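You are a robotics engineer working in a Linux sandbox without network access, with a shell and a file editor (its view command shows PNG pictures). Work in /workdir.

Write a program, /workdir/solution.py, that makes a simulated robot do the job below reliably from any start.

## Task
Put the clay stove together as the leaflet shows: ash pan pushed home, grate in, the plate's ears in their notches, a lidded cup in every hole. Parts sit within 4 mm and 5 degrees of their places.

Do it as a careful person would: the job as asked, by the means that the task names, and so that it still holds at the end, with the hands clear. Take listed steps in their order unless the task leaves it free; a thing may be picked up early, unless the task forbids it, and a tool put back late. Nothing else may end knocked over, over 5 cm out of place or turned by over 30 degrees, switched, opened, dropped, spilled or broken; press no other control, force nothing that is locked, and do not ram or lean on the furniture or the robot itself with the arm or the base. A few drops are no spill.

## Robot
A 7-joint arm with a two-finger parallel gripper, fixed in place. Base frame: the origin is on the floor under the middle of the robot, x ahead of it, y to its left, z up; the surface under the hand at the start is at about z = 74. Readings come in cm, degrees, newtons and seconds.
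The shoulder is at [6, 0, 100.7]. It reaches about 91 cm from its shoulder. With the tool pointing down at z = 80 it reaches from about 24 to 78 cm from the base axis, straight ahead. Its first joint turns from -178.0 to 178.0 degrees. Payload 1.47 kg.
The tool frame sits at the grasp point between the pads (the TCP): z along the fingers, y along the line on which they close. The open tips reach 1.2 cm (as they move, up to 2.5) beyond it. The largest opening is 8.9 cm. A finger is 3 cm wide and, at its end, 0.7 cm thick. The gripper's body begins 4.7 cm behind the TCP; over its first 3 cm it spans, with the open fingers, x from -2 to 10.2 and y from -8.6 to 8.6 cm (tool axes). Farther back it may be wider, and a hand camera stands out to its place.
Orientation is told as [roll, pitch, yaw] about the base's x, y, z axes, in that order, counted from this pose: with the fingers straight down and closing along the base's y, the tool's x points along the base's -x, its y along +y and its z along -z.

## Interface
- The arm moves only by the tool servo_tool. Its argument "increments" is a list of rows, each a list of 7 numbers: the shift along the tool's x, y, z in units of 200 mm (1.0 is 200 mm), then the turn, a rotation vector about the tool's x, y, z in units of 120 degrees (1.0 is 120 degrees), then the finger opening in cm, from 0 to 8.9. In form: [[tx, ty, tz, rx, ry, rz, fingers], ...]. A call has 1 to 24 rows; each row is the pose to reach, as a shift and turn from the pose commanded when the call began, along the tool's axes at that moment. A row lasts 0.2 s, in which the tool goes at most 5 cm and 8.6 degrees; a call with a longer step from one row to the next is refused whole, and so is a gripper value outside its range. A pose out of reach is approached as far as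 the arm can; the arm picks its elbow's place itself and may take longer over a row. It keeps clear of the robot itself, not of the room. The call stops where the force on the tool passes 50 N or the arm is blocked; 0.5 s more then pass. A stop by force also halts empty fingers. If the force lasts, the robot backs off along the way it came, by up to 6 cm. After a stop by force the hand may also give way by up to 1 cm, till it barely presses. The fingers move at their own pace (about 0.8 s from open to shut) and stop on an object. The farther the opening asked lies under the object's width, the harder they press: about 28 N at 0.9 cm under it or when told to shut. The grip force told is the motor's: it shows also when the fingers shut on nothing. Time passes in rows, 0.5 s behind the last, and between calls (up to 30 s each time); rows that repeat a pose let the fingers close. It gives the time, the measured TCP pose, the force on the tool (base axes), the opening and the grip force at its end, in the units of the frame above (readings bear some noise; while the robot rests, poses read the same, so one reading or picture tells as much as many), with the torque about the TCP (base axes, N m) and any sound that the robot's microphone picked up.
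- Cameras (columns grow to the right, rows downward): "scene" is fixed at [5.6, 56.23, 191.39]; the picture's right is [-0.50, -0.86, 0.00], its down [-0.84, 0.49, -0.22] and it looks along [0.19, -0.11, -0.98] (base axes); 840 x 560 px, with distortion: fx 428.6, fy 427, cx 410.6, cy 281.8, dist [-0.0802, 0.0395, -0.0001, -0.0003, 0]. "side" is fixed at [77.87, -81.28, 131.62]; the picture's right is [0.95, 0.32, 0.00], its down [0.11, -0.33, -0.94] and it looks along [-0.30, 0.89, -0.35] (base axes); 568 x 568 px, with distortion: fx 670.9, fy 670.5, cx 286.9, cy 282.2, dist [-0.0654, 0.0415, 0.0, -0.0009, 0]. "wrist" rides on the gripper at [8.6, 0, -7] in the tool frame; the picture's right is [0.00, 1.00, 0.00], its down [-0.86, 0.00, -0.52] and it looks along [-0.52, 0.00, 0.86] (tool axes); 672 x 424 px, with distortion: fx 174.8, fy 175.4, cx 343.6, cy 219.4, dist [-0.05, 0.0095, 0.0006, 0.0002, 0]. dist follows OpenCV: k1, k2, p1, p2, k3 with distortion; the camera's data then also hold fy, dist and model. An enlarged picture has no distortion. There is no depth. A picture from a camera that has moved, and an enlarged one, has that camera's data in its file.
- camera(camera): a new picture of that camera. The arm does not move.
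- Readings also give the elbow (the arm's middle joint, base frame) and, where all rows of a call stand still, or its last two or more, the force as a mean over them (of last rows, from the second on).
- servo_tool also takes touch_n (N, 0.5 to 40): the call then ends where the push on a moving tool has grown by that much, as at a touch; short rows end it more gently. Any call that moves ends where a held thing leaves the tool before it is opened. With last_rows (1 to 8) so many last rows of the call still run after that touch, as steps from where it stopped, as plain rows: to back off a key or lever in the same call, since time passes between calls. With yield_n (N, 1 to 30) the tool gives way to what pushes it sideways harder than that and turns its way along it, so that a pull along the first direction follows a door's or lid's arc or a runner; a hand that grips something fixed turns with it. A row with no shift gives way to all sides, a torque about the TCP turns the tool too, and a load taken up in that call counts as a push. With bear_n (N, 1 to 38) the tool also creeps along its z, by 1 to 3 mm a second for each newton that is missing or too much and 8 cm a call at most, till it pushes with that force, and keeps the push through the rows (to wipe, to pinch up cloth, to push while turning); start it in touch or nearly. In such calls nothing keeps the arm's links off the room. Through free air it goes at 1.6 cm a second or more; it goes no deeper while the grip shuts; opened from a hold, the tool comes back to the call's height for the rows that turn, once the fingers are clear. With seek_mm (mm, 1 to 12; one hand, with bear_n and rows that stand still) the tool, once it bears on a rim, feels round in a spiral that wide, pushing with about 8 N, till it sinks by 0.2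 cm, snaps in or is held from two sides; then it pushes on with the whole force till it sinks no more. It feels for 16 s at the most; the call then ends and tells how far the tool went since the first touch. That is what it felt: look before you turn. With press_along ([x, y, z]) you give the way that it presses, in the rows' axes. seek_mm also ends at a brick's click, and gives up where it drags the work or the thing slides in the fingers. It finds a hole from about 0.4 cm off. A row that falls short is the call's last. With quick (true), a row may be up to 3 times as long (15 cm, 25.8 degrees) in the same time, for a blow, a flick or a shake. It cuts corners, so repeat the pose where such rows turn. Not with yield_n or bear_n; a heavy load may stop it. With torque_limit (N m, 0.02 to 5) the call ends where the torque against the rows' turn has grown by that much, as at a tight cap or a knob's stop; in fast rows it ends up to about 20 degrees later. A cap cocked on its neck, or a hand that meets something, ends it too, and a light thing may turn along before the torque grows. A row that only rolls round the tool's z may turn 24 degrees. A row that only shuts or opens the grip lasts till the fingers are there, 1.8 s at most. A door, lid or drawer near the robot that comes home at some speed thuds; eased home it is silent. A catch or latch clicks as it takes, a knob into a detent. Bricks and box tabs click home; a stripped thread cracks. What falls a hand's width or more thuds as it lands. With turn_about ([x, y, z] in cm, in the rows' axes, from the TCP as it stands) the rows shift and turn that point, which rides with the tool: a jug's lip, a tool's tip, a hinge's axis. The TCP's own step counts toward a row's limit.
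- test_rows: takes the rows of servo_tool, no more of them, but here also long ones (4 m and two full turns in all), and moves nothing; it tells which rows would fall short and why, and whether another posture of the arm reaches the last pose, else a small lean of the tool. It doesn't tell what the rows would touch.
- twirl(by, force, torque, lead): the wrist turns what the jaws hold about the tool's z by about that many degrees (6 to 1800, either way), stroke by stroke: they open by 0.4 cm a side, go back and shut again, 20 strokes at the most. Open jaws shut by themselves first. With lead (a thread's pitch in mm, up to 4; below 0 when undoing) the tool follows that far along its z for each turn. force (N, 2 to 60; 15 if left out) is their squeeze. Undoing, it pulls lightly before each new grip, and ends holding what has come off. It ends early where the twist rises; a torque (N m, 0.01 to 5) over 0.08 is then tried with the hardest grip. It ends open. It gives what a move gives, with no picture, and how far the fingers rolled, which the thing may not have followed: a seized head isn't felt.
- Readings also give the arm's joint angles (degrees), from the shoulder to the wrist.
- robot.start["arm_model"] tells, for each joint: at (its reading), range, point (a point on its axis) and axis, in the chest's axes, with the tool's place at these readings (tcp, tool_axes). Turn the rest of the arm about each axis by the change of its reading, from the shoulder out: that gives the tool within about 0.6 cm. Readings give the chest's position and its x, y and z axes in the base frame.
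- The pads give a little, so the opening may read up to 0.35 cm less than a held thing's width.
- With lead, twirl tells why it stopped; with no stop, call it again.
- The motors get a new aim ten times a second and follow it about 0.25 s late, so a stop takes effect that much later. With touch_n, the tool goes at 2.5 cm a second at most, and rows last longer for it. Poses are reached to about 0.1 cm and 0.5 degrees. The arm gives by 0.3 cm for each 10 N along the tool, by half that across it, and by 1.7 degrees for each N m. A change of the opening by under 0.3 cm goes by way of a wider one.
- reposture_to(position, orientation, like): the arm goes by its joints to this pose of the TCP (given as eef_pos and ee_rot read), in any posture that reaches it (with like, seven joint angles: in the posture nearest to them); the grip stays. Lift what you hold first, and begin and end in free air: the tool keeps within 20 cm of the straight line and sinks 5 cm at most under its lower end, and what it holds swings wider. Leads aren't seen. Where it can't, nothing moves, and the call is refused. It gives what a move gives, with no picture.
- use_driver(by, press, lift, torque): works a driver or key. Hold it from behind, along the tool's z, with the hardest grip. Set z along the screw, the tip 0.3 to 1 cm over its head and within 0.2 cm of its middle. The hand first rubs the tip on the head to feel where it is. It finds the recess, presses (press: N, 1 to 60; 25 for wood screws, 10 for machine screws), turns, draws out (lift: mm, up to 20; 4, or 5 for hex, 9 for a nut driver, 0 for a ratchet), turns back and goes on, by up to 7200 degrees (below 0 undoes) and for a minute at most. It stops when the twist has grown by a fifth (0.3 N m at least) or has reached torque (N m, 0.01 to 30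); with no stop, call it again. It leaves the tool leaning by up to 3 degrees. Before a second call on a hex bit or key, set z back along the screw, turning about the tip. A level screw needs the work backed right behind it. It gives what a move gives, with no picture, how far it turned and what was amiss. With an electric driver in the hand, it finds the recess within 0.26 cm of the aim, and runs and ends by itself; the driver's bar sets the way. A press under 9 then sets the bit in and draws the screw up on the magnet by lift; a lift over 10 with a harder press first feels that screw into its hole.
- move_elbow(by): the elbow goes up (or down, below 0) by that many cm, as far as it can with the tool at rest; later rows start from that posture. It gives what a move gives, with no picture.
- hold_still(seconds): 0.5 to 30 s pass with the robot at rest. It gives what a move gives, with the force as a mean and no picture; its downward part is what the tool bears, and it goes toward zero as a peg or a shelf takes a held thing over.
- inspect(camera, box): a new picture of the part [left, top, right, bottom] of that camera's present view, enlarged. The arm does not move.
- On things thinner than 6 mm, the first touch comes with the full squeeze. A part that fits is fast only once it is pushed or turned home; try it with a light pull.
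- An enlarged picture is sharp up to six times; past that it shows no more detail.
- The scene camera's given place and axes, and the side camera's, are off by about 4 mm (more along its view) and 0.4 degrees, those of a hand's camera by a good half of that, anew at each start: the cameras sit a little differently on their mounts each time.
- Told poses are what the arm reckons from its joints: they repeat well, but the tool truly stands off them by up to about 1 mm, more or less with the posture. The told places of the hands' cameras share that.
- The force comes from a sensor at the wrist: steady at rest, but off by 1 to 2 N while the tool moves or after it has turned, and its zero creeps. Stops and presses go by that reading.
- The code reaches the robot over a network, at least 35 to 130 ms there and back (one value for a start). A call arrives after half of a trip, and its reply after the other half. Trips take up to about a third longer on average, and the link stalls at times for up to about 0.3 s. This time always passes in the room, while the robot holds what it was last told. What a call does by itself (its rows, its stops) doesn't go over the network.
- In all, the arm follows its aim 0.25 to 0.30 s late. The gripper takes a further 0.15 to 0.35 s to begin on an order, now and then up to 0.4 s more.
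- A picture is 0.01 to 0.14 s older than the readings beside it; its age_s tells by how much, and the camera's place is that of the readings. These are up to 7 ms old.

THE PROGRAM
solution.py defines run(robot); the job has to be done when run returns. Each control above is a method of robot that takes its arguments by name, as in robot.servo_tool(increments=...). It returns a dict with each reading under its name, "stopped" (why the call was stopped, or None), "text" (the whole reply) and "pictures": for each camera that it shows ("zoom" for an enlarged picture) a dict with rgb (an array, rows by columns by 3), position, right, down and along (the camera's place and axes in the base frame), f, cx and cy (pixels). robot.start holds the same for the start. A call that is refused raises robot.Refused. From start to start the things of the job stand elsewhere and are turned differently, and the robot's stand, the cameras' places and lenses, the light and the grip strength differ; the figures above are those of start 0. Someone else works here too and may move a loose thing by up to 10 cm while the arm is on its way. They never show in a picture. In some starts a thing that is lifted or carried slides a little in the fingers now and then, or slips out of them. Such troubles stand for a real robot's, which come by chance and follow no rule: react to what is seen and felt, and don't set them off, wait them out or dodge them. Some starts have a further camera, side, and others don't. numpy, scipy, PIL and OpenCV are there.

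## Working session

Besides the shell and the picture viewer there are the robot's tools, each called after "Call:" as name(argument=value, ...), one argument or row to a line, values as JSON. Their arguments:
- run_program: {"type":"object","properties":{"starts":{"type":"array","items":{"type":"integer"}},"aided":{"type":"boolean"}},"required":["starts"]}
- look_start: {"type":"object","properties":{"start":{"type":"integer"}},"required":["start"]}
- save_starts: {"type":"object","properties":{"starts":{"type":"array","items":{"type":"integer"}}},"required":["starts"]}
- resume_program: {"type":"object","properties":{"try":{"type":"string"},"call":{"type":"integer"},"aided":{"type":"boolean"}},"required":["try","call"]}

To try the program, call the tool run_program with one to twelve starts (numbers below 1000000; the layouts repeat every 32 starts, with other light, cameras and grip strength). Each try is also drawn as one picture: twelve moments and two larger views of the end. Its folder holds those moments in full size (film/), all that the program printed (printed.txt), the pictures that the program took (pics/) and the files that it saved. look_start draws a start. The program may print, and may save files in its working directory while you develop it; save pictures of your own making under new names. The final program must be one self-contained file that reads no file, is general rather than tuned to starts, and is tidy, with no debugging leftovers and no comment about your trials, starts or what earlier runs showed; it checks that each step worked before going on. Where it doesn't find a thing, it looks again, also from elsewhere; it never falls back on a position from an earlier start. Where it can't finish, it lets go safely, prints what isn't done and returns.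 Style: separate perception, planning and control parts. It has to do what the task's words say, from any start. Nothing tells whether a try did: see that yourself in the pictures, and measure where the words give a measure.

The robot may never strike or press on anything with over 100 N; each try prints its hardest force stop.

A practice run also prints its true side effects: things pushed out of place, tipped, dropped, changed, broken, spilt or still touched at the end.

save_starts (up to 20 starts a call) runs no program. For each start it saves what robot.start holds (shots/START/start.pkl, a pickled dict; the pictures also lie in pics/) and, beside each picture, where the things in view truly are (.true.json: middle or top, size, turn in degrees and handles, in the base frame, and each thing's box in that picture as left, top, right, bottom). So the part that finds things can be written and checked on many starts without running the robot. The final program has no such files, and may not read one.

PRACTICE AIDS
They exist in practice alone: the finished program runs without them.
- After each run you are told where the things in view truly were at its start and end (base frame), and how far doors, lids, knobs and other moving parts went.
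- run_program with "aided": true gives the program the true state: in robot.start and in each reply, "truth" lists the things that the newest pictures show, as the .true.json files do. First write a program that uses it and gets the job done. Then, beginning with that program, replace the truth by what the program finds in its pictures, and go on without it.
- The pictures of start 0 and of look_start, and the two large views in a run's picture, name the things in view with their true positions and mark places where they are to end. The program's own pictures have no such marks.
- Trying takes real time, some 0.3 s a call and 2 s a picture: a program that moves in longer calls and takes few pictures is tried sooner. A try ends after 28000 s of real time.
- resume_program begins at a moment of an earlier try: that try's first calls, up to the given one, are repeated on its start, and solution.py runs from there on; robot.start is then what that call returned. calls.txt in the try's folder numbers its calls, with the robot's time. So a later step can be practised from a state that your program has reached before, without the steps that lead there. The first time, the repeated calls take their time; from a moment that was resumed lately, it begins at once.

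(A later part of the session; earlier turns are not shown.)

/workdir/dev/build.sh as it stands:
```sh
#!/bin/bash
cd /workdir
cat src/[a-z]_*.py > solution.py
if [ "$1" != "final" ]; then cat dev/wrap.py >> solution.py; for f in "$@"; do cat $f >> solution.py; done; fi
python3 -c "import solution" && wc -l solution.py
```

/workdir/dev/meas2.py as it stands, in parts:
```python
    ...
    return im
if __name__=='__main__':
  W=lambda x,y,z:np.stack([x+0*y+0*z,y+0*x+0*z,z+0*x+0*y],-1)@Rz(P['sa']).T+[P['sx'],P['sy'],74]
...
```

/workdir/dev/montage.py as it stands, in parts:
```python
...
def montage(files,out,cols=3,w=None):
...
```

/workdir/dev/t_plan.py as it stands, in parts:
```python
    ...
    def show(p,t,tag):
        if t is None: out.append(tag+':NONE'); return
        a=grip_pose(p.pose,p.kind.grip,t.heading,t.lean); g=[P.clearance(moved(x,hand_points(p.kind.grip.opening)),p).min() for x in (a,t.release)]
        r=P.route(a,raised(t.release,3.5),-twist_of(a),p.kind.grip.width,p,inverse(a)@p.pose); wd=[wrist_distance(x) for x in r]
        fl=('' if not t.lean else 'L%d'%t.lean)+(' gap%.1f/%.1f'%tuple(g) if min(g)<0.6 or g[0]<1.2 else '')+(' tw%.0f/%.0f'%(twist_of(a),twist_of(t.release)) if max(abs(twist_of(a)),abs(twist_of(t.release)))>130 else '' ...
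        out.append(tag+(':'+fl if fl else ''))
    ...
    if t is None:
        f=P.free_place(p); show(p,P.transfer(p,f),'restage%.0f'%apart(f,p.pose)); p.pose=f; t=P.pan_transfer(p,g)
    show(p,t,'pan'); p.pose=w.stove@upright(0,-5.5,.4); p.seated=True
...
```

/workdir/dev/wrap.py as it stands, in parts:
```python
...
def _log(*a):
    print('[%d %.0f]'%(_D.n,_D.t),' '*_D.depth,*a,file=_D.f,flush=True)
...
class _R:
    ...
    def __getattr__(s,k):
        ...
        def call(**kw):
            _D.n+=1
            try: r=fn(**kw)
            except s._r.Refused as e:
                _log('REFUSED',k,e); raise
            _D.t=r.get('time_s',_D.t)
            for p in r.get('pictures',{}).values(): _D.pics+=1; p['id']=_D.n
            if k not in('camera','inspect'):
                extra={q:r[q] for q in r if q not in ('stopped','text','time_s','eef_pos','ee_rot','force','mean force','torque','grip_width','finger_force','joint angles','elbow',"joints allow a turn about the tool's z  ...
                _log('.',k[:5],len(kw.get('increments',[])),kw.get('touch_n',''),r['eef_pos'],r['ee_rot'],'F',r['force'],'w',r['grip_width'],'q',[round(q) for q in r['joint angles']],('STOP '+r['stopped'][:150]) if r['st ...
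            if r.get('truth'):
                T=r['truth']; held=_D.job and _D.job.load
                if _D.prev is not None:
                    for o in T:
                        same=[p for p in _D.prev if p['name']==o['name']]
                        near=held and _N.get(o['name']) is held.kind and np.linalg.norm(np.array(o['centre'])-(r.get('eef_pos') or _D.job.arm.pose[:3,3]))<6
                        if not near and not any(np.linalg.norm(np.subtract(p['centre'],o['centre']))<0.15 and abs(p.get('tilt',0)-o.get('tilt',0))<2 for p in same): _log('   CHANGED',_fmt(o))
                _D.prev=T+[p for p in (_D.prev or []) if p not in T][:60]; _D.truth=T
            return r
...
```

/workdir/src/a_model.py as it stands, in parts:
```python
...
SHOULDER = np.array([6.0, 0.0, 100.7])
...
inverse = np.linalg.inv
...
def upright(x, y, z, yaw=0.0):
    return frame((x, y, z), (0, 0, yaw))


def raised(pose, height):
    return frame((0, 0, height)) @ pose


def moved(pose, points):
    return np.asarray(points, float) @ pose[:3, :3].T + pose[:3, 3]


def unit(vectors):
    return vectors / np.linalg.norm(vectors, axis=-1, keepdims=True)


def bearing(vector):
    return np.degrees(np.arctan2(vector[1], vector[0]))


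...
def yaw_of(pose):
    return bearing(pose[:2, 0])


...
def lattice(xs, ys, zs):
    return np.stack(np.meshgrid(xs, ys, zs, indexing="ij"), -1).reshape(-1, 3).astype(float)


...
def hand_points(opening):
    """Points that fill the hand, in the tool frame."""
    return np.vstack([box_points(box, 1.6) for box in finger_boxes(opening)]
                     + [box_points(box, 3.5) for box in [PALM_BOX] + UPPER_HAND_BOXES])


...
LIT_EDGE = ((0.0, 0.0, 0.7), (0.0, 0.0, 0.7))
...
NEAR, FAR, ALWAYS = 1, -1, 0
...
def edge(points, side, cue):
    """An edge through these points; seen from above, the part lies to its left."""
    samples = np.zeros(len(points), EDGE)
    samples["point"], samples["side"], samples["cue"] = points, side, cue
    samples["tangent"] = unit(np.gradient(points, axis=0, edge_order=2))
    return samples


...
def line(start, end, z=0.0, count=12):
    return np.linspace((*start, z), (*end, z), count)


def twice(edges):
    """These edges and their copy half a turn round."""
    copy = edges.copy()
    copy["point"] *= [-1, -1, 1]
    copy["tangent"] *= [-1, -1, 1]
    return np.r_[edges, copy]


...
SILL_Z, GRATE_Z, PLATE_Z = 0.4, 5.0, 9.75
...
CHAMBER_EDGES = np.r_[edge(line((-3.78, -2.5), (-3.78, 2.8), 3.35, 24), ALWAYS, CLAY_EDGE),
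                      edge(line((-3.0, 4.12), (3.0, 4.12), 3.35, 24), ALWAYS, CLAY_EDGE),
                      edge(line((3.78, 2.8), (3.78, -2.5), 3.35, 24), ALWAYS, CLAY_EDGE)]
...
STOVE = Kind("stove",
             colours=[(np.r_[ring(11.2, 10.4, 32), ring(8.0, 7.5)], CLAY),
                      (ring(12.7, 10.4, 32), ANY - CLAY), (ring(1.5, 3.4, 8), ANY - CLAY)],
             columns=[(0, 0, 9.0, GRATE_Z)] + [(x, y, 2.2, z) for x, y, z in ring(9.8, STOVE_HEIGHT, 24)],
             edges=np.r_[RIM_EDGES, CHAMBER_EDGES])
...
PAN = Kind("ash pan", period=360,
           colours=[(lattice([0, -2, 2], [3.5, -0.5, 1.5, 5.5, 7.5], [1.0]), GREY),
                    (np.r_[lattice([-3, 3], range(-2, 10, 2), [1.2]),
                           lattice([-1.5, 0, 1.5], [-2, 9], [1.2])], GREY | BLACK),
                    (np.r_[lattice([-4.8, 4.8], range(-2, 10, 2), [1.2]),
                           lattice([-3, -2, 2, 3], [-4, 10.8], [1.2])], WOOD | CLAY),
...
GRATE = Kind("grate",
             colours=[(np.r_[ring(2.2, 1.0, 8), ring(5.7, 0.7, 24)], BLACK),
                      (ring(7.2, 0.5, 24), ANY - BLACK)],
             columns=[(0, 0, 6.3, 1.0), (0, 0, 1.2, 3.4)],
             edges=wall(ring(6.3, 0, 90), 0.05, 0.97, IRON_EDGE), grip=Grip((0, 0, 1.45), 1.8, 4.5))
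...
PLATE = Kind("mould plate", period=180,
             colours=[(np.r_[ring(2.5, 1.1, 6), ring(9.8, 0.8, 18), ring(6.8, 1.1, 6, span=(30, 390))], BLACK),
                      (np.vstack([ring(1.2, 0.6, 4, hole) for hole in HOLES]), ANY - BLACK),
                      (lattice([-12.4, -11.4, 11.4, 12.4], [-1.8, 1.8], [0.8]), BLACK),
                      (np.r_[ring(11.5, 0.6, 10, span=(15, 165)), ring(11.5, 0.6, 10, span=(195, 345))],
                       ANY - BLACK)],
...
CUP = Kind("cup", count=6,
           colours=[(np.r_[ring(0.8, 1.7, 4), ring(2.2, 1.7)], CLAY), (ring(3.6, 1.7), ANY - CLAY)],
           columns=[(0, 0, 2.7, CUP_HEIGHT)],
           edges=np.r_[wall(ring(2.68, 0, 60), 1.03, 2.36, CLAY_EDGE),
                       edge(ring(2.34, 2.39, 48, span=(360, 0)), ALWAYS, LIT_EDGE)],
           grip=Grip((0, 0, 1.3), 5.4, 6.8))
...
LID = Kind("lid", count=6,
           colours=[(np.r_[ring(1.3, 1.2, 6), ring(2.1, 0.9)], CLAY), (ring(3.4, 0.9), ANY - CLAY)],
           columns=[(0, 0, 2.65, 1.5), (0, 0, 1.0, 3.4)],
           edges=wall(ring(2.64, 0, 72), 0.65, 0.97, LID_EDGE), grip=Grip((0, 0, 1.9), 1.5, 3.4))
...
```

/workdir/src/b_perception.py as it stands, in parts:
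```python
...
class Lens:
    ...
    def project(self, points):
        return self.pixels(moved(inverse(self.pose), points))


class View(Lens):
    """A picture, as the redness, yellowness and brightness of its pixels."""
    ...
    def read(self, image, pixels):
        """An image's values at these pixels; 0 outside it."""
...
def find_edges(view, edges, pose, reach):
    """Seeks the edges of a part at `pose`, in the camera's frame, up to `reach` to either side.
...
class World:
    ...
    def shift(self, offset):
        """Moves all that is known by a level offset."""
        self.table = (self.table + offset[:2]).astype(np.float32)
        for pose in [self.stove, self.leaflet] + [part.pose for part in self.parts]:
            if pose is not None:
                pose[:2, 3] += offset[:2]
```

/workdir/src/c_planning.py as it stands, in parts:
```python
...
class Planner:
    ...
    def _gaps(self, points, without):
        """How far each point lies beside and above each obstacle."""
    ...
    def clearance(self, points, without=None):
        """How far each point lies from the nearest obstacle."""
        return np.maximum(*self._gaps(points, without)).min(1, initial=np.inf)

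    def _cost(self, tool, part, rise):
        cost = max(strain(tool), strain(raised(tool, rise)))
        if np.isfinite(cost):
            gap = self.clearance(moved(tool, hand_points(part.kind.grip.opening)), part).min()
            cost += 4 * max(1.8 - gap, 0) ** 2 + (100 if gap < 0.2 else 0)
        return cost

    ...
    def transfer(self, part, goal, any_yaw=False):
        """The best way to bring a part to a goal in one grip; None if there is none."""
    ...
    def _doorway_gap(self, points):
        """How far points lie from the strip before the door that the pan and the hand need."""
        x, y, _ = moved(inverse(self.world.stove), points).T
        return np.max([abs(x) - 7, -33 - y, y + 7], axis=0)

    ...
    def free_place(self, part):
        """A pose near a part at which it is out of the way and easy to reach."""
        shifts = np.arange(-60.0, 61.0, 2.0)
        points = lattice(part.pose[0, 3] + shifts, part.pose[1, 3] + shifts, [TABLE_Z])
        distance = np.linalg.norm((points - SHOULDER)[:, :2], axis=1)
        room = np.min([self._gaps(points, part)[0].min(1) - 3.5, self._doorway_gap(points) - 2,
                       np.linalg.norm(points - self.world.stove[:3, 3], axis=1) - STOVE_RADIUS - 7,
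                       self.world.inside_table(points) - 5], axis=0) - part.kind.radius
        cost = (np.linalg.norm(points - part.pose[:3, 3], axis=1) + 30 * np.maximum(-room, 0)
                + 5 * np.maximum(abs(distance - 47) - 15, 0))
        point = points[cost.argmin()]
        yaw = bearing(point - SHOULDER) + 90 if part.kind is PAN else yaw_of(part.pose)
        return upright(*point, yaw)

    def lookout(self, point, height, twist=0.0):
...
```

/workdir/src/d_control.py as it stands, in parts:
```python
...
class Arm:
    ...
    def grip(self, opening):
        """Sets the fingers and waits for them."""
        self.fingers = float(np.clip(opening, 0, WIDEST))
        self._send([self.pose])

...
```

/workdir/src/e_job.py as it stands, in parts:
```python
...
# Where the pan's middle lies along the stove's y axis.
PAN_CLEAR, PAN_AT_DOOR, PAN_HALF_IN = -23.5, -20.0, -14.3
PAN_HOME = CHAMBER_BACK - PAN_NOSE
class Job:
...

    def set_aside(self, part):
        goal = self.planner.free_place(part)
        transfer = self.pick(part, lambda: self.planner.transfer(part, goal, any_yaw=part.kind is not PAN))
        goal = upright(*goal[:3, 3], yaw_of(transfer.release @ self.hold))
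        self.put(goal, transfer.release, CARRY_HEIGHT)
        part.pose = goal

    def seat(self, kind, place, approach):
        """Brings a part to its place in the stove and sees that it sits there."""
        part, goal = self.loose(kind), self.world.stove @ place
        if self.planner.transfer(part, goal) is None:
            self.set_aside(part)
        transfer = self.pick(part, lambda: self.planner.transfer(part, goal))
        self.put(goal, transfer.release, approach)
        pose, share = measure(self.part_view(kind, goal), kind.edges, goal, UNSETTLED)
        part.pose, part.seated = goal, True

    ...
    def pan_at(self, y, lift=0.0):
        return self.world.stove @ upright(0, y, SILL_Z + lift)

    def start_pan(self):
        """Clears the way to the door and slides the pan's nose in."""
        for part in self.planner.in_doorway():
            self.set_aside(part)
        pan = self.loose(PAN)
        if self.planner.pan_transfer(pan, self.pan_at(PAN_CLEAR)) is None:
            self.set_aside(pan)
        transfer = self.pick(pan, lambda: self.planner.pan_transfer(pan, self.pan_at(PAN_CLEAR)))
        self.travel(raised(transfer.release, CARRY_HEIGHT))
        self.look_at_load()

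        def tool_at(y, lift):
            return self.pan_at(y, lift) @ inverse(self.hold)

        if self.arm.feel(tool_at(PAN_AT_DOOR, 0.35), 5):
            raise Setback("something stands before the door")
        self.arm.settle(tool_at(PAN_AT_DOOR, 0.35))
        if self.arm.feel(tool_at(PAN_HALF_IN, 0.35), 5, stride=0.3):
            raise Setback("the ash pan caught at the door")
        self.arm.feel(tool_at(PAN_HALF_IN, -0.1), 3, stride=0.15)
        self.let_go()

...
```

```bash
cd /workdir && python3 - <<'EOF'
s=open('src/c_planning.py').read()
s=s.replace('''        """How far each point lies from the nearest obstacle."""
        return np.maximum(*self._gaps(points, without)).min(1, initial=np.inf)
''','''        """How far a body of these points lies from the nearest obstacle that reaches up to it."""
        beside, above = self._gaps(points, without)
        return np.maximum(beside, above)[:, above.min(0) < 0.25].min(initial=np.inf)
''')
s=s.replace("hand_points(part.kind.grip.opening)), part).min()","hand_points(part.kind.grip.opening)), part)")
s=s.replace("[0].min(1) - 3.5, self._doorway_gap(points) - 2,","[0].min(1) - 2.8, self._doorway_gap(points) - 1,")
s=s.replace('''        point = points[cost.argmin()]
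        yaw = bearing(point - SHOULDER) + 90 if part.kind is PAN else yaw_of(part.pose)
        return upright(*point, yaw)
''','''        return upright(*points[cost.argmin()], yaw_of(part.pose))
''')
open('src/c_planning.py','w').write(s)
s=open('src/e_job.py').read()
s=s.replace("-23.5, -20.0, -14.3","-22.8, -20.0, -14.0")
s=s.replace('''    def set_aside(self, part):
        goal = self.planner.free_place(part)
''','''    def shift(self, part, goal):
        """Sets a part down elsewhere on the table."""
''')
s=s.replace("self.set_aside(pan)","self.shift(pan, self.pan_at(PAN_CLEAR, -SILL_Z))").replace("self.set_aside(part)","self.shift(part, self.planner.free_place(part))")
open('src/e_job.py','w').write(s)
s=open('dev/t_plan.py').read()
s=s.replace("f=P.free_place(p); show(p,P.transfer(p,f)","f=raised(g,-.4); show(p,P.transfer(p,f)").replace("-23.5","-22.8").replace("min(g)<0.6 or g[0]<1.2","min(g)<1.0").replace("raised(t.release,3.5)","raised(t.release,5.5 if p.kind is PAN else 3.5)")
open('dev/t_plan.py','w').write(s)
EOF
dev/build.sh; python3 dev/t_plan.py 0 3 6 7 10 11 12 13 24 28
```

```text
1288 solution.py
0 2.6s aside-lid28 | pan:L-5 tw-170/152 | g | m:L10 | c:L20 | c | c | c | c | c: gap6.6/0.7 | l: WD54.6/64.5 | l | l | l | l | l
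3 3.4s aside-grate12 | aside-lid17 | restage39:L10 tw26/147 | pan:L-5 tw147/147 | g | m:L30 | c:L-10 tw-31/131 | c | c | c | c | c: gap8.5/0.7 | l:L10 | l | l | l | l | l
6 3.2s aside-grate8 | aside-lid38:L10 | restage39:L20 tw34/149 | pan:L-5 tw149/149 | g | m:L38 | c:L-10 tw-40/132 | c | c | c | c | c:L10 gap9.8/0.7 | l:L10 | l | l | l | l | l
7 3.7s aside-lid11 | aside-lid18 | restage46:L20 tw49/166 | pan:L-5 tw166/166 | g | m:L38 | c:L10 | c:L10 | c | c | c:L20 | c:L10 gap7.4/0.7 | l:L10 | l:L10 | l | l | l | l
10 3.2s aside-cup28 | pan:L-5 tw-157/154 WD14.2/50.0 | g | m | c | c | c | c | c | c: gap4.9/0.7 | l | l:L-10 | l | l | l | l
11 3.4s aside-grate19 | pan:L-5 tw-105/180 | g | m:L30 | c:L20 | c:L10 | c | c | c:L10 | c:L38 gap8.2/0.7 | l | l | l | l:L10 | l | l
12 3.6s aside-cup24 | aside-lid3 | restage49:L20 tw42/157 | pan:L-5 tw157/157 | g | m:L30 | c | c | c | c | c | c: gap2.7/0.7 | l | l:L10 | l | l | l:L10 | l
13 3.3s aside-lid10 | pan:L-5 tw45/-167 | g | m:L30 | c:L20 gap0.9/2.7 | c:L-10 | c:L10 | c:L30 | c | c:L20 gap4.3/0.7 | l | l | l | l | l | l
24 2.7s aside-cup24:L10 gap0.4/2.4 tw148/22 | aside-lid25 | pan:L-5 WD12.7/34.9 | g:L-10 | m | c:L-10 | c | c | c | c | c:L10 gap3.3/0.7 | l | l | l | l | l | l
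28 2.7s aside-lid16:L-10 | pan:L-5 tw-138/164 WD13.2/36.7 | g | m | c:L-10 | c | c | c | c | c: gap11.4/0.7 | l | l | l:L-10 | l | l | l
```

Call:
run_program(
  starts=[20],
  aided=true,
)

```text
start 20: the program ran to its end; ended at 238 s after 109 calls; force stops 0; side effects: none; picture: runs/008_start20/film.png
truly, at the start (base frame, cm): clay stove middle [55.0, 20.0, 79.3], turned -90.0 degrees; ash pan middle [41.1, 59.3, 75.6], turned -12.0 degrees; fire grate middle [42.7, 37.7, 75.7], turned -91.0 degrees; mould plate middle [65.3, 56.8, 76.2], turned -7.0 degrees; clay cake cup middle [65.4, 2.8, 75.2], turned -110.0 degrees; clay cup lid middle [50.0, -14.2, 75.7], turned 5.0 degrees; clay cake cup middle [57.0, -4.3, 75.2], turned -88.0 degrees; clay cup lid middle [34.5, 9.8, 75.7], turned -15.0 degrees; clay cake cup middle [63.0, -18.5, 75.2], turned -84.0 degrees; clay cup lid middle [46.1, -4.7, 75.7], turned 41.0 degrees; clay cake cup middle [47.2, -27.3, 75.2], turned -150.0 degrees; clay cup lid middle [33.2, -3.4, 75.7], turned 86.0 degrees; clay cake cup middle [45.1, 3.6, 75.2], turned 91.0 degrees; clay cup lid middle [58.5, -27.4, 75.7], turned -23.0 degrees; clay cake cup middle [33.7, -11.9, 75.2], turned 7.0 degrees; clay cup lid middle [35.1, -25.8, 75.7], turned -12.0 degrees
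truly, at the end (base frame, cm): clay stove middle [55.0, 20.0, 79.3], turned -90.0 degrees; ash pan middle [36.5, 19.8, 75.6], turned -89.0 degrees; fire grate middle [42.7, 37.7, 75.7], turned -91.0 degrees; mould plate middle [65.3, 56.8, 76.2], turned -7.0 degrees; clay cake cup middle [65.4, 2.8, 75.2], turned -110.0 degrees; clay cup lid middle [50.0, -14.2, 75.7], turned 5.0 degrees; clay cake cup middle [57.0, -4.3, 75.2], turned -88.0 degrees; clay cup lid middle [32.0, 4.1, 75.7], turned -17.0 degrees; clay cake cup middle [63.0, -18.5, 75.2], turned -84.0 degrees; clay cup lid middle [46.1, -4.7, 75.7], turned 41.0 degrees; clay cake cup middle [47.2, -27.3, 75.2], turned -150.0 degrees; clay cup lid middle [33.2, -3.4, 75.7], turned 86.0 degrees; clay cake cup middle [45.1, 3.6, 75.2], turned 91.0 degrees; clay cup lid middle [58.5, -27.4, 75.7], turned -23.0 degrees; clay cake cup middle [33.7, -11.9, 75.2], turned 7.0 degrees; clay cup lid middle [35.1, -25.8, 75.7], turned -12.0 degrees
ash pan in the door: the ash pan caught at the door
ash pan in the door: the ash pan caught at the door
ash pan in the door: the ash pan caught at the door
ash pan in the door: the ash pan caught at the door
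```

```bash
cd /workdir && cut -c1-230 runs/008_start20/log.txt | head -85; tail -18 runs/008_start20/log.txt | head -2; head -20 runs/008_start20/calls.txt; ls runs/008_start20/pics | head -20
```

```text
[2 0]  > find_things
[2 0]   > survey
[3 2]    . move_ 0  [42.67, -0.54, 103.98] [0.0, 0.1, -0.1] F [-0.3, 0.1, 0.0] w 8.88 q [35, -26, -30, 126, -13, 77, -169]  {'out of reach, approached as far as the arm can': 'row 1'} time_s: 1.8 eef_pos: [42.67, -0.54, 103.98] ee
[4 7]    . servo 22  [28.48, -25.32, 103.99] [0.0, 0.3, -156.2] F [-0.2, 0.6, -0.4] w 8.88 q [-13, -32, -28, 130, -14, 78, -58]   
[5 10]    . servo 15  [11.58, -31.58, 107.99] [-0.1, 0.0, 99.9] F [0.0, 0.9, -0.5] w 8.88 q [-47, -34, -24, 126, -13, 86, 14]   
[6 10]    > survey
[6 10]     > notice
[6 10]     world pic 6 h pan(40.1,58.4) grate(42.2,36.6) plate(64.7,55.7) cup(33.2,-13.1) cup(44.5,2.6) cup(46.7,-28.5) cup(56.6,-5.4) cup(62.5,-19.6) cup(64.9,1.8) lid(32.7,-4.5) lid(34.0,8.8) lid(34.5,-26.9) lid(45.6,-5.7) lid(4
[6 10]    world pic 6 h pan(40.1,58.4) grate(42.2,36.6) plate(64.7,55.7) cup(33.2,-13.1) cup(44.5,2.6) cup(46.7,-28.5) cup(56.6,-5.4) cup(62.5,-19.6) cup(64.9,1.8) lid(32.7,-4.5) lid(34.0,8.8) lid(34.5,-26.9) lid(45.6,-5.7) lid(49
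[7 14]   . move_ 0  [11.57, -31.58, 108.01] [-0.1, 0.0, 100.0] F [-0.3, 0.5, -0.6] w 8.88 q [-58, -32, -16, 126, -8, 85, 9]  {'out of reach, approached as far as the arm can': 'row 1'} time_s: 14.2 eef_pos: [11.57, -31.58, 108.01]
[8 19]   . servo 22  [53.61, -1.04, 100.56] [0.1, -0.3, 178.5] F [0.0, 0.7, -0.4] w 8.88 q [-16, 0, 15, 110, 0, 70, 0]   
[9 22]   . servo 8  [54.51, 19.27, 100.62] [0.0, -0.2, -158.6] F [-0.1, 0.6, 0.0] w 8.88 q [-2, 10, 25, 100, -4, 72, 3]   
[11 26]   . servo 16  [54.55, 19.09, 95.54] [-0.2, 0.0, 101.9] F [-0.1, 0.7, -0.2] w 8.88 q [7, 11, 16, 106, -3, 63, 102]   
[13 30]   . servo 16  [54.48, 19.16, 93.59] [0.0, -0.2, -158.7] F [-0.3, 0.7, -0.3] w 8.88 q [-5, 13, 28, 108, -7, 61, 5]   
[15 34]   . servo 16  [54.54, 19.12, 95.66] [0.3, 0.0, -58.5] F [-0.1, 0.3, 0.1] w 8.88 q [-17, 13, 42, 106, -10, 64, -93]   
[16 34]   measure pic 10 stove [55.05 20.39 74.  ] yaw 1.2 tilt 0.0 share 0.57 moved [ 0.51  1.24 -0.  ] err [ 0.05  0.38 -0.  ] dyaw 91.2 true tilt 0
[16 34]   measure pic 10 stove [54.94 20.34 74.  ] yaw -90.5 tilt 0.0 share 0.50 moved [-0.11 -0.05 -0.  ] err [-0.06  0.34 -0.  ] dyaw -0.5 true tilt 0
[16 34]   calibrate [ 0.11  0.06 -0.15] [-0.14  0.26  0.1 ] [55.03 20.12 74.  ] yaw -88.99 share 0.74 err [ 0.03  0.12 -0.  ] dyaw 1.0 true tilt 0
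[16 34]  > start_pan
[16 34]   > loose ash pan
[16 34]   > pick ash pan[40.63 59.37 74.  ]
[17 39]    . servo 22  [48.19, 46.99, 87.29] [0.4, -3.4, 148.4] F [-0.2, 1.1, -0.5] w 8.88 q [36, 38, 15, 80, -7, 64, 83]   
[18 42]    . servo 10  [40.46, 58.47, 87.24] [-0.2, -5.0, 82.8] F [-0.3, 0.8, -0.1] w 8.88 q [57, 43, 3, 71, 0, 61, 156]   
[19 42]    > notice
[19 42]    world pic 19 h pan(41.3,59.7) grate(42.7,37.6) plate(65.2,56.7) cup(33.7,-12.1) cup(45.0,3.6) cup(47.2,-27.5) cup(57.1,-4.4) cup(63.0,-18.7) cup(65.4,2.8) lid(33.2,-3.5) lid(34.5,9.8) lid(35.0,-25.9) lid(46.1,-4.7) lid(
[20 42]    measure pic 20 ash pan [41.13 59.39 74.01] yaw -13.0 tilt 0.0 share 1.00 moved [-0.14 -0.27  0.01] err [0.03 0.09 0.01] dyaw -1.0 true tilt 0
[20 42]    > grasp
[21 45]     . servo 9  [40.89, 58.51, 79.52] [0.4, -4.8, 76.9] F [-0.2, 0.8, -0.1] w 8.88 q [56, 50, 3, 74, -1, 52, 162]   
[22 46]     . servo 3  [40.9, 58.49, 79.47] [-0.3, -5.1, 77.0] F [-0.3, 0.6, -0.2] w 8.88 q [57, 49, 3, 74, -1, 52, 162]   
[23 48]     . servo 9 6 [40.95, 58.51, 76.26] [0.2, -5.2, 76.9] F [-0.1, 0.3, 0.1] w 8.88 q [57, 52, 3, 74, -1, 48, 162]   
[24 50]     . servo 1  [40.94, 58.51, 76.28] [0.3, -5.0, 76.9] F [-0.4, -0.4, 0.5] w 7.4 q [57, 52, 3, 74, -1, 49, 162]   
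[25 55]   . servo 22  [39.07, 37.36, 81.84] [0.3, -5.0, -139.5] F [0.0, 0.3, -1.6] w 7.4 q [19, 24, 32, 115, -15, 50, 19]   
[26 60]   . servo 22  [31.33, 19.7, 82.1] [0.0, -5.0, 1.0] F [-0.2, -0.4, -1.0] w 7.4 q [18, -16, 23, 162, 6, 30, -146]   
[26 60]   > look_at_load
[27 60]    measure pic 27 ash pan [32.21 19.73 79.62] yaw -89.3 tilt 2.4 share 0.92 moved [-0.06  0.01 -0.23] err [0.08 0.04 0.02] dyaw -0.3 true tilt 3
[28 64]   . servo 14 5 [34.19, 19.72, 77.29] [0.5, -7.1, 1.4] F [0.1, -0.1, -1.1] w 7.4 q [10, -2, 25, 160, -11, 16, -136]   
[29 65]   . servo 3  [34.03, 19.71, 77.23] [0.1, -7.4, 1.5] F [0.1, 0.1, -1.2] w 7.4 q [10, -2, 25, 160, -13, 15, -134]   
[30 66]   . servo 3  [34.1, 19.78, 77.18] [0.1, -7.4, 1.4] F [0.0, 0.1, -1.3] w 7.4 q [10, -1, 25, 160, -13, 15, -134]   
[31 68]   . servo 22 5 [35.63, 19.74, 77.13] [0.0, -7.2, 1.5] F [-0.7, -0.2, -1.5] w 7.4 q [9, 1, 24, 157, -15, 16, -134] STOP stopped in row 9: the force on the tool changed by as much as was asked; the commanded pose now lies on
[31 68]   SETBACK the ash pan caught at the door
[31 68]  > recover
[32 70]   . servo 1  [35.61, 19.71, 77.18] [0.4, -7.6, 1.4] F [0.0, -0.1, 0.0] w 8.88 q [9, 1, 24, 158, -15, 15, -134]   
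[32 70]      CHANGED h pan [36.5, 19.8, 75.6] yaw -88.0 tilt 0 z [74.0, 77.2]
[33 71]   . servo 4  [35.6, 19.68, 82.16] [0.4, -7.6, 1.5] F [0.2, -0.1, -0.1] w 8.88 q [13, -11, 23, 157, 0, 26, -146]   
[34 71]   > notice
[34 71]   world pic 34 grate(42.7,37.6) plate(65.2,56.7) cup(33.7,-12.1) cup(45.0,3.6) cup(47.2,-27.5) cup(57.1,-4.4) cup(63.0,-18.7) cup(65.4,2.8) lid(33.2,-3.5) lid(34.5,9.6) lid(35.0,-25.9) lid(46.1,-4.7) lid(50.1,-14.2) lid(58
[34 71]  > start_pan
[34 71]   > loose ash pan
[34 71]    > survey
[35 77]     . servo 22  [34.21, -17.64, 87.96] [0.1, -3.4, -149.9] F [-0.1, 0.7, -0.6] w 8.88 q [-35, -18, 5, 151, -2, 49, -59]   
[35 77]        CHANGED p lid [32.0, 4.1, 75.7] yaw -17.0 tilt 0 z [74.0, 77.3]
[36 81]     . servo 18  [11.31, -31.29, 108.08] [0.0, 0.0, 99.8] F [-0.1, 0.7, -0.3] w 8.88 q [-72, -31, -6, 127, -3, 84, 3]   
[37 81]     > survey
[37 81]      > notice
[37 81]      world pic 37 grate(42.7,37.6) plate(65.3,56.8) cup(33.7,-12.1) cup(45.0,3.5) cup(47.2,-27.5) cup(57.1,-4.4) cup(63.0,-18.7) cup(65.4,2.8) lid(33.2,-3.5) lid(35.0,-25.9) lid(46.1,-4.7) lid(50.1,-14.2) lid(58.5,-27.5) l
[37 81]     world pic 37 grate(42.7,37.6) plate(65.3,56.8) cup(33.7,-12.1) cup(45.0,3.5) cup(47.2,-27.5) cup(57.1,-4.4) cup(63.0,-18.7) cup(65.4,2.8) lid(33.2,-3.5) lid(35.0,-25.9) lid(46.1,-4.7) lid(50.1,-14.2) lid(58.5,-27.5) li
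[38 88]     . servo 22  [33.17, 16.87, 107.96] [0.1, -0.3, -148.1] F [0.1, 0.2, -0.2] w 8.88 q [-20, -40, 35, 126, 22, 90, -24]   
[39 91]     . servo 10  [11.66, 31.44, 107.98] [0.2, 0.0, -100.3] F [-0.1, 0.3, -0.5] w 8.88 q [19, -46, 40, 125, 27, 93, -30]   
[40 91]     > survey
[40 91]      > notice
[40 91]      world pic 40 grate(42.7,37.6) plate(65.2,56.7) cup(33.7,-12.1) cup(45.0,3.6) cup(47.2,-27.5) cup(57.1,-4.5) cup(63.0,-18.7) cup(65.4,2.8) lid(33.2,-3.5) lid(35.0,-26.0) lid(46.1,-4.7) lid(50.1,-14.2) lid(58.5,-27.5) l
[40 91]     world pic 40 grate(42.7,37.6) plate(65.2,56.7) cup(33.7,-12.1) cup(45.0,3.6) cup(47.2,-27.5) cup(57.1,-4.5) cup(63.0,-18.7) cup(65.4,2.8) lid(33.2,-3.5) lid(35.0,-26.0) lid(46.1,-4.7) lid(50.1,-14.2) lid(58.5,-27.5) li
[40 91]   > pick ash pan[36.03 20.12 74.  ]
[41 95]    . move_ 0  [11.77, 31.45, 108.03] [0.0, -0.1, -100.0] F [0.2, 0.2, -0.2] w 8.88 q [51, -34, 21, 126, 11, 86, -13]  {'out of reach, approached as far as the arm can': 'row 1'} time_s: 94.6 eef_pos: [11.77, 31.45, 108.03]
[42 99]    . servo 19  [35.06, 20.01, 87.26] [0.2, -4.8, 5.8] F [-0.1, -0.2, -0.1] w 8.88 q [49, -18, -14, 152, -10, 41, -143]   
[43 99]    > notice
[43 99]    world pic 43 grate(43.1,38.0) plate(65.2,56.7) cup(33.7,-12.1) cup(44.8,3.5) cup(47.2,-27.5) cup(57.1,-4.5) cup(63.0,-18.7) cup(65.4,2.8) lid(33.2,-3.5) lid(35.0,-26.0) lid(46.1,-4.7) lid(50.1,-14.2) lid(58.5,-27.5) lid
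[44 99]    measure pic 44 ash pan [36.48 19.86 74.  ] yaw -88.8 tilt 0.0 share 0.70 moved [ 0.45 -0.26  0.  ] err [-0.02  0.06  0.  ] dyaw -0.8 true tilt 0
[44 99]    > grasp
[45 102]     . servo 9  [35.58, 19.76, 79.46] [-0.2, -4.9, 1.5] F [0.0, -0.2, 0.0] w 8.88 q [48, -4, -14, 156, -9, 24, -139]   
[46 103]     . servo 3  [35.59, 19.92, 79.49] [0.2, -5.3, 1.0] F [0.3, -0.1, -0.1] w 8.88 q [48, -4, -14, 156, -9, 23, -138]   
[47 106]     . servo 9 6 [35.53, 19.84, 76.29] [-0.2, -4.9, 1.0] F [-0.1, -0.1, 0.1] w 8.88 q [48, 3, -13, 156, -7, 17, -140]   
[48 107]     . servo 1  [35.52, 19.83, 76.29] [-0.2, -4.9, 1.0] F [-0.3, -0.1, -0.2] w 7.4 q [48, 3, -13, 156, -7, 17, -140]   
[49 110]   . servo 10  [31.35, 19.76, 82.29] [-0.1, -5.6, 1.0] F [-0.8, -0.4, 3.0] w 7.4 q [49, -16, -11, 161, -13, 30, -132]   
[49 110]   > look_at_load
[50 110]    measure pic 50 ash pan [32.16 19.78 79.76] yaw -88.7 tilt 1.3 share 0.05 moved [-0.23  0.01 -0.23] err [-0.38 -0.02  0.66] dyaw 0.3 true tilt 34
[51 114]   . servo 14 5 [34.06, 19.73, 77.06] [0.0, -5.1, 1.1] F [-1.4, 0.4, 3.4] w 7.4 q [49, 0, -14, 158, -10, 18, -137]   
[52 115]   . servo 3  [34.16, 19.78, 76.95] [-0.1, -4.8, 0.8] F [0.5, 1.4, 2.5] w 7.4 q [49, 0, -14, 158, -9, 18, -137]   
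[53 116]   . servo 3  [33.96, 19.67, 77.02] [-0.2, -4.5, 0.5] F [0.1, -0.2, 1.9] w 7.4 q [49, 0, -14, 158, -9, 19, -137]   
[54 118]   . servo 22 5 [35.75, 19.72, 76.92] [-0.2, -4.5, 0.6] F [-1.0, -0.2, 0.1] w 7.4 q [48, 2, -14, 155, -6, 19, -141] STOP stopped in row 9: the force on the tool changed by as much as was asked; the commanded pose now lies 
[54 118]   SETBACK the ash pan caught at the door
[54 118]  > recover
[55 120]   . servo 1  [35.75, 19.72, 76.93] [-0.1, -4.5, 0.6] F [0.1, -0.1, -0.3] w 8.88 q [48, 2, -14, 155, -6, 19, -140]   
[56 121]   . servo 4  [35.79, 19.76, 81.98] [-0.3, -4.4, 0.7] F [0.0, -0.3, -0.1] w 8.88 q [48, -8, -14, 154, -9, 30, -139]   
[57 121]   > notice
[109 237]   world pic 109 grate(43.2,38.2) plate(65.3,56.8) cup(33.7,-12.1) cup(47.2,-27.5) cup(56.5,-4.2) cup(62.5,-18.3) cup(65.5,2.3) lid(33.2,-3.5) lid(35.0,-25.9) lid(46.1,-4.7) lid(50.1,-14.2) lid(57.9,-27.0) lid(32.0,4.4) cup(45.0,3.4)
[109 237]  END real 152 cpu 23 pics 31
1 0.1 s camera
2 0.2 s camera
3 1.8 s move_elbow
4 6.8 s servo_tool
5 10.5 s servo_tool
6 10.6 s camera
7 14.2 s move_elbow
8 19.4 s servo_tool
9 21.6 s servo_tool
10 21.7 s inspect
11 25.6 s servo_tool
12 25.8 s inspect
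13 29.6 s servo_tool
14 29.7 s inspect
15 33.6 s servo_tool
16 33.7 s inspect
17 39.2 s servo_tool
18 41.8 s servo_tool
19 41.9 s camera
20 42.3 s inspect
000_scene.json
000_scene.png
000_side.json
000_side.png
000_wrist.json
000_wrist.png
001_wrist.json
001_wrist.png
002_scene.json
002_scene.png
007_scene.json
007_scene.png
012_zoom.json
012_zoom.png
015_zoom.json
015_zoom.png
017_zoom.json
017_zoom.png
020_zoom.json
020_zoom.png
```

View /workdir/runs/008_start20/film.png

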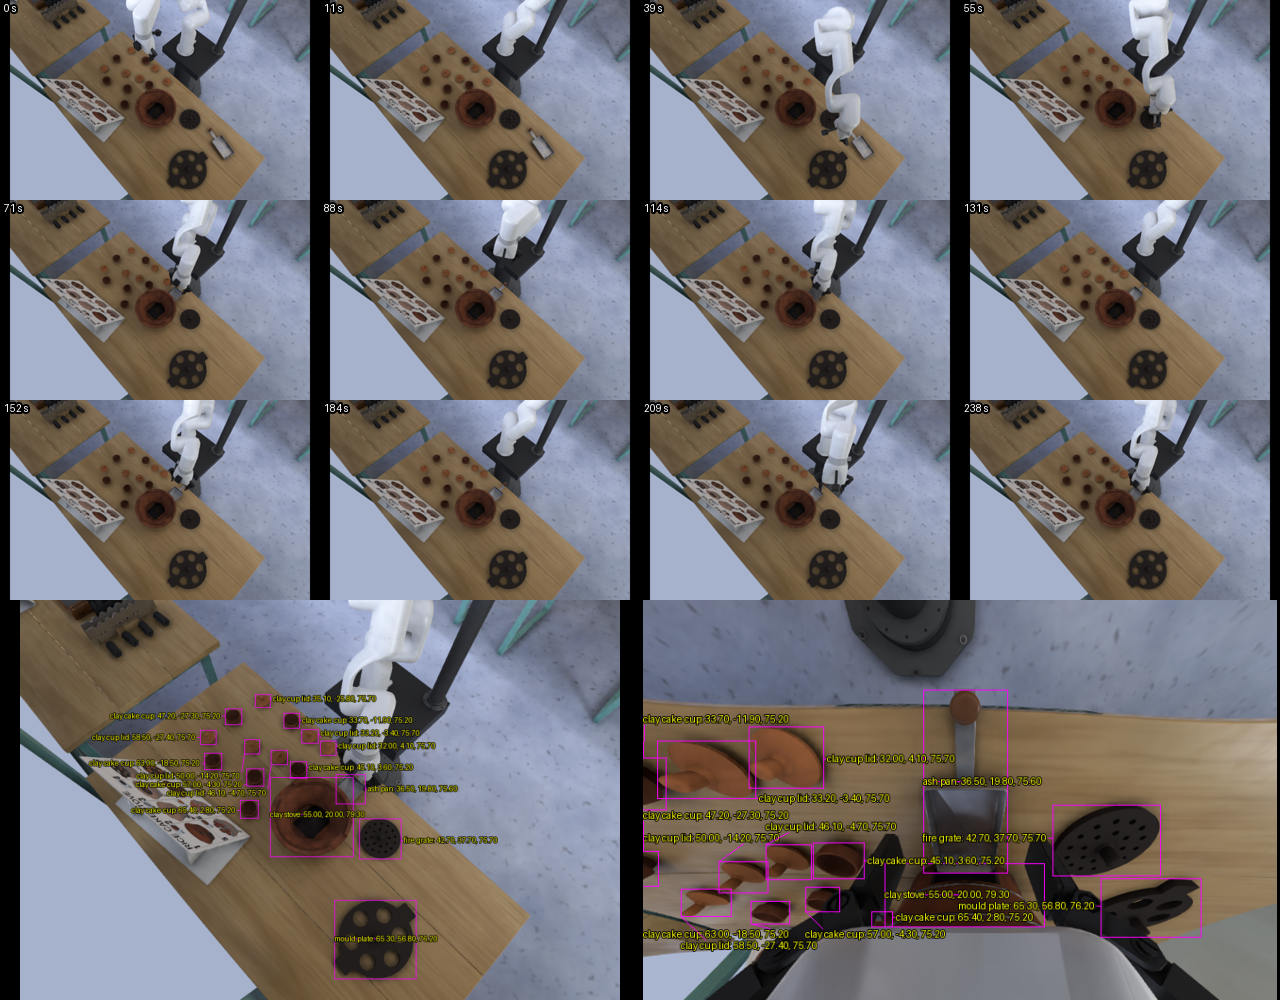

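```bash
cd /workdir && cat > dev/lib.py <<'EOF'
import sys,pickle,json,glob,time,os
sys.path.insert(0,'/workdir/dev'); from montage import montage
exec(''.join(open(f).read() for f in sorted(glob.glob('/workdir/src/[a-z]_*.py'))))
np.set_printoptions(precision=2,suppress=True,linewidth=170)
N={'clay stove':STOVE,'ash pan':PAN,'fire grate':GRATE,'mould plate':PLATE,'clay cake cup':CUP,'clay cup lid':LID}
K={k.name:k for k in N.values()}
def load(run):
    d=sorted(glob.glob(f'/workdir/runs/{run}*'))[0]; return pickle.load(open(d+'/rec.pkl','rb'))
def view(R,i,fix=None):
    e=R['views'][i]; pic=dict(e['pic']); pic['rgb']=cv2.imdecode(pic['rgb'],1)
    v=View(pic,e['fix'] if fix is None else fix); v.tool=e['tool']; v.rgb=pic['rgb']; v.id=i
    v.clear=np.unpackbits(e['clear'])[:v.clear.size].reshape(v.clear.shape).copy(); return v
def draw(v,edges,pose,im=None):
    if im is None:
        im=np.array(v.rgb[...,::-1]); im=(255*(im/255.)**0.75).astype(np.uint8); im[v.clear==0]=im[v.clear==0]//4*3+np.array([50,0,0],np.uint8)
        cv2.putText(im,str(v.id),(5,25),0,0.8,(255,255,0),2)
    if edges is None: return im
    P=inverse(v.pose)@pose
    pts,nm,_=find_edges(v,edges,P,0.12)
    q=moved(P,edges['point']); facing=-(np.cross(edges['tangent']@P[:3,:3].T,P[:3,2])*unit(q)).sum(1)
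    for p in v.project(moved(pose,edges['point'][(edges['side']==0)|(edges['side']*facing>0.03)])): cv2.circle(im,tuple(int(round(x)) for x in p),1,(0,0,255),-1)
    ok=np.abs((moved(P,pts)*nm).sum(1))<0.07
    for p in v.project(moved(pose,pts[ok])): cv2.circle(im,tuple(int(round(x)) for x in p),1,(0,255,0),-1)
    return im
if __name__=='__main__':
    R=load(sys.argv[1]); ims=[]
    for i in map(int,sys.argv[2:]):
        v=view(R,i); im=draw(v,None,None)
        rs=[r for r in R['rec'] if r['id']==i]
        for r in {r['kind']:r for r in rs}.values(): im=draw(v,r['edges'],r['pose'],im)
        ims.append(im)
    montage(ims,'/workdir/view/m.jpg',2 if len(ims)<5 else 3,672 if len(ims)<5 else 520)
EOF
python3 - <<'EOF'
s=open('/workdir/dev/wrap.py').read()
s=s.replace("                        if not near and not any(","                        if near and 'eef_pos' in r and k=='servo_tool': _log('     held',np.subtract(o['centre'],r['eef_pos']),'yaw',o['yaw'],'tilt',o['tilt'],o['foot_top_z'])\n                        if not near and not any(")
open('/workdir/dev/wrap.py','w').write(s)
EOF
python3 dev/lib.py 008 10 12 14 16 27 44
```

```text
(no output)
```

View /workdir/view/m.jpg

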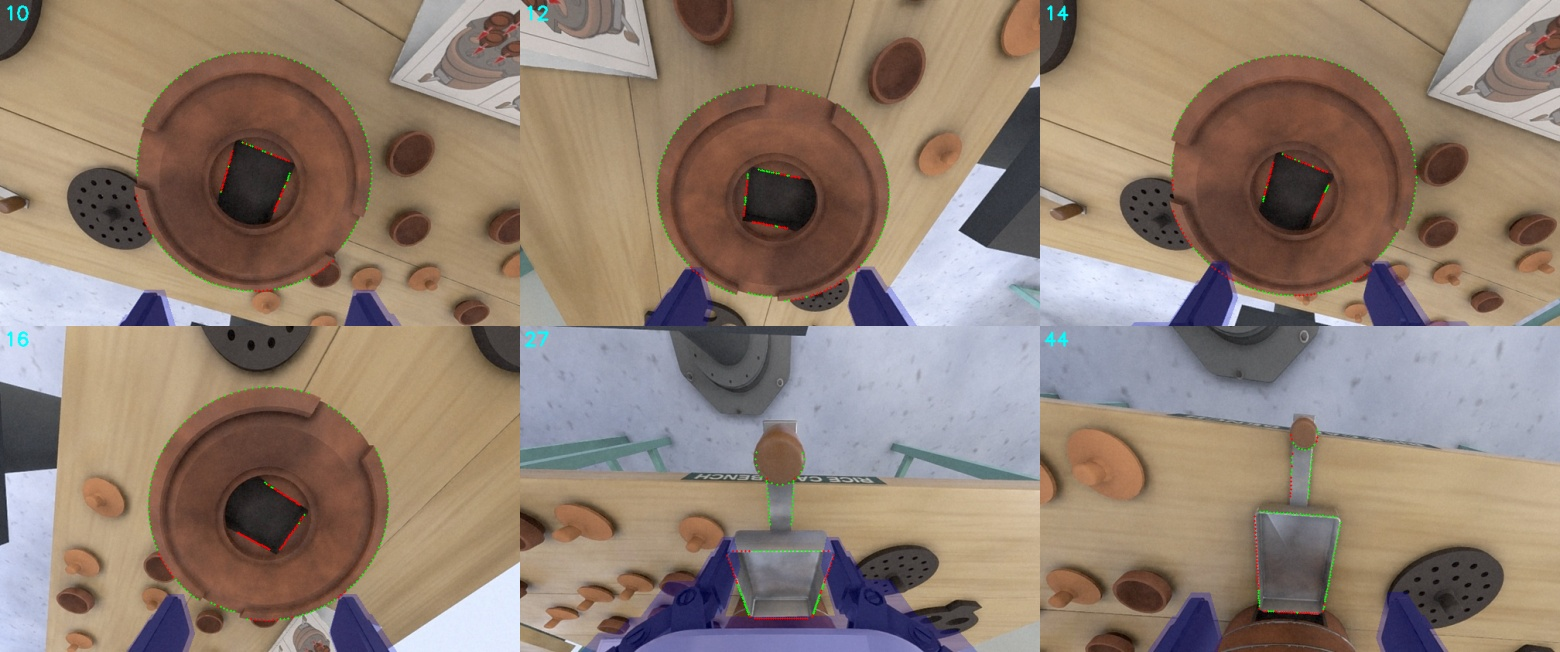

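```bash
cd /workdir && cat > /tmp/a.py <<'EOF'
exec(open('/workdir/dev/lib.py').read().split("if __name__")[0])
R=load('008'); ims=[]
S=upright(55.03,20.12,74,-90.2)
NOTCH=twice(np.r_[edge(line((10.85,2.85),(11.65,2.85),10.55,8),ALWAYS,LIT_EDGE),edge(line((11.65,-2.85),(10.85,-2.85),10.55,8),ALWAYS,LIT_EDGE)])
for i in (10,12,14,16):
    v=view(R,i); print(v.focal)
    for c,z,h in (((0,0),3.35,6),((11,0),10.55,4.5),((-11,0),10.55,4.5)):
        g=np.linspace(-h,h,360); pts=lattice(c[0]+g,c[1]-g,[z]).reshape(360,360,3).transpose(1,0,2)
        im=cv2.remap(v.rgb[...,::-1].copy(),v.project(moved(S,pts)).astype(np.float32),None,cv2.INTER_CUBIC); im=(255*(im/255.)**.7).astype(np.uint8)
        for p in np.r_[CHAMBER_EDGES[::3],NOTCH[::2]]['point']: cv2.circle(im,(int(180+(p[0]-c[0])*180/h),int(180-(p[1]-c[1])*180/h)),1,(0,255,0),-1)
        ims.append(im)
    P=inverse(v.pose)@S
    for ed in [CHAMBER_EDGES[24*j:24*j+24] for j in range(3)]+[NOTCH[8*j:8*j+8] for j in range(4)]:
        p,nm,_=find_edges(v,ed,P,0.4); n=nm@P[:3,:3]; o=np.cross(ed['tangent'][0],[0,0,1])
        print(i,(-(moved(P,p)*nm).sum(1)/(n@o))[::2 if len(ed)>8 else 1])
montage([ims[j] for k in range(3) for j in range(k,12,3)],'view/m.jpg',4)
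EOF
python3 /tmp/a.py
```

```text
[301.3 301.3]
10 [0.12 0.21 0.14 0.14 0.15 0.1  0.15 0.05 0.08 0.11 0.12 0.14]
10 [0.14 0.11 0.1  0.13 0.11 0.06 0.14 0.03 0.14 0.14 0.15 0.14]
10 [0.04 0.1  0.11 0.1  0.07 0.12 0.16 0.09 0.09 0.12 0.11 0.12]
10 [0.06 0.09]
10 [-0.01  0.03  0.05  0.04]
10 [0.12 0.11 0.11 0.1  0.11 0.13 0.17]
10 [-0.31 -0.35  0.01 -0.01 -0.03]
[247.9 247.9]
12 [0.23 0.2  0.15 0.11 0.1  0.16 0.26 0.2  0.21 0.18 0.17 0.22]
12 [ 0.33 -0.13  0.14  0.11  0.07  0.05  0.09  0.14  0.18  0.09  0.07 -0.07]
12 [ 0.07  0.1   0.09  0.08  0.08  0.06  0.1   0.07  0.02 -0.22  0.1   0.1 ]
12 [ 0.09  0.09  0.09  0.08  0.08  0.06 -0.01]
12 [-0.06 -0.01  0.05  0.05  0.04  0.04  0.05]
12 [-0.29 -0.21 -0.16]
12 [-0.35 -0.39]
[230.2 230.2]
14 [0.1  0.07 0.13 0.14 0.09 0.14 0.13 0.09 0.16 0.08 0.12 0.14]
14 [0.12 0.13 0.13 0.09 0.05 0.12 0.15 0.04 0.08 0.09 0.17 0.11]
14 [0.12 0.11 0.06 0.17 0.19 0.13 0.14 0.12 0.11 0.16 0.15 0.22]
14 []
14 [0.01]
14 [0.09 0.09 0.1  0.1  0.09 0.51 0.16]
14 [-0.01 -0.  ]
[247.8 247.8]
16 [0.06 0.18 0.08 0.14 0.15 0.13 0.11 0.11 0.1  0.19 0.14 0.08]
16 [0.1  0.15 0.08 0.11 0.17 0.17 0.11 0.14 0.19 0.12 0.25 0.17]
16 [0.21 0.17 0.19 0.2  0.18 0.11 0.18 0.1  0.12 0.08 0.15 0.13]
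16 [ 0.05  0.02 -0.02 -0.43 -0.18 -0.14 -0.11]
16 [-0.38 -0.42]
16 [0.1  0.1  0.1  0.1  0.16 0.28]
16 [-0.07 -0.06 -0.02 -0.    0.   -0.    0.  ]
```

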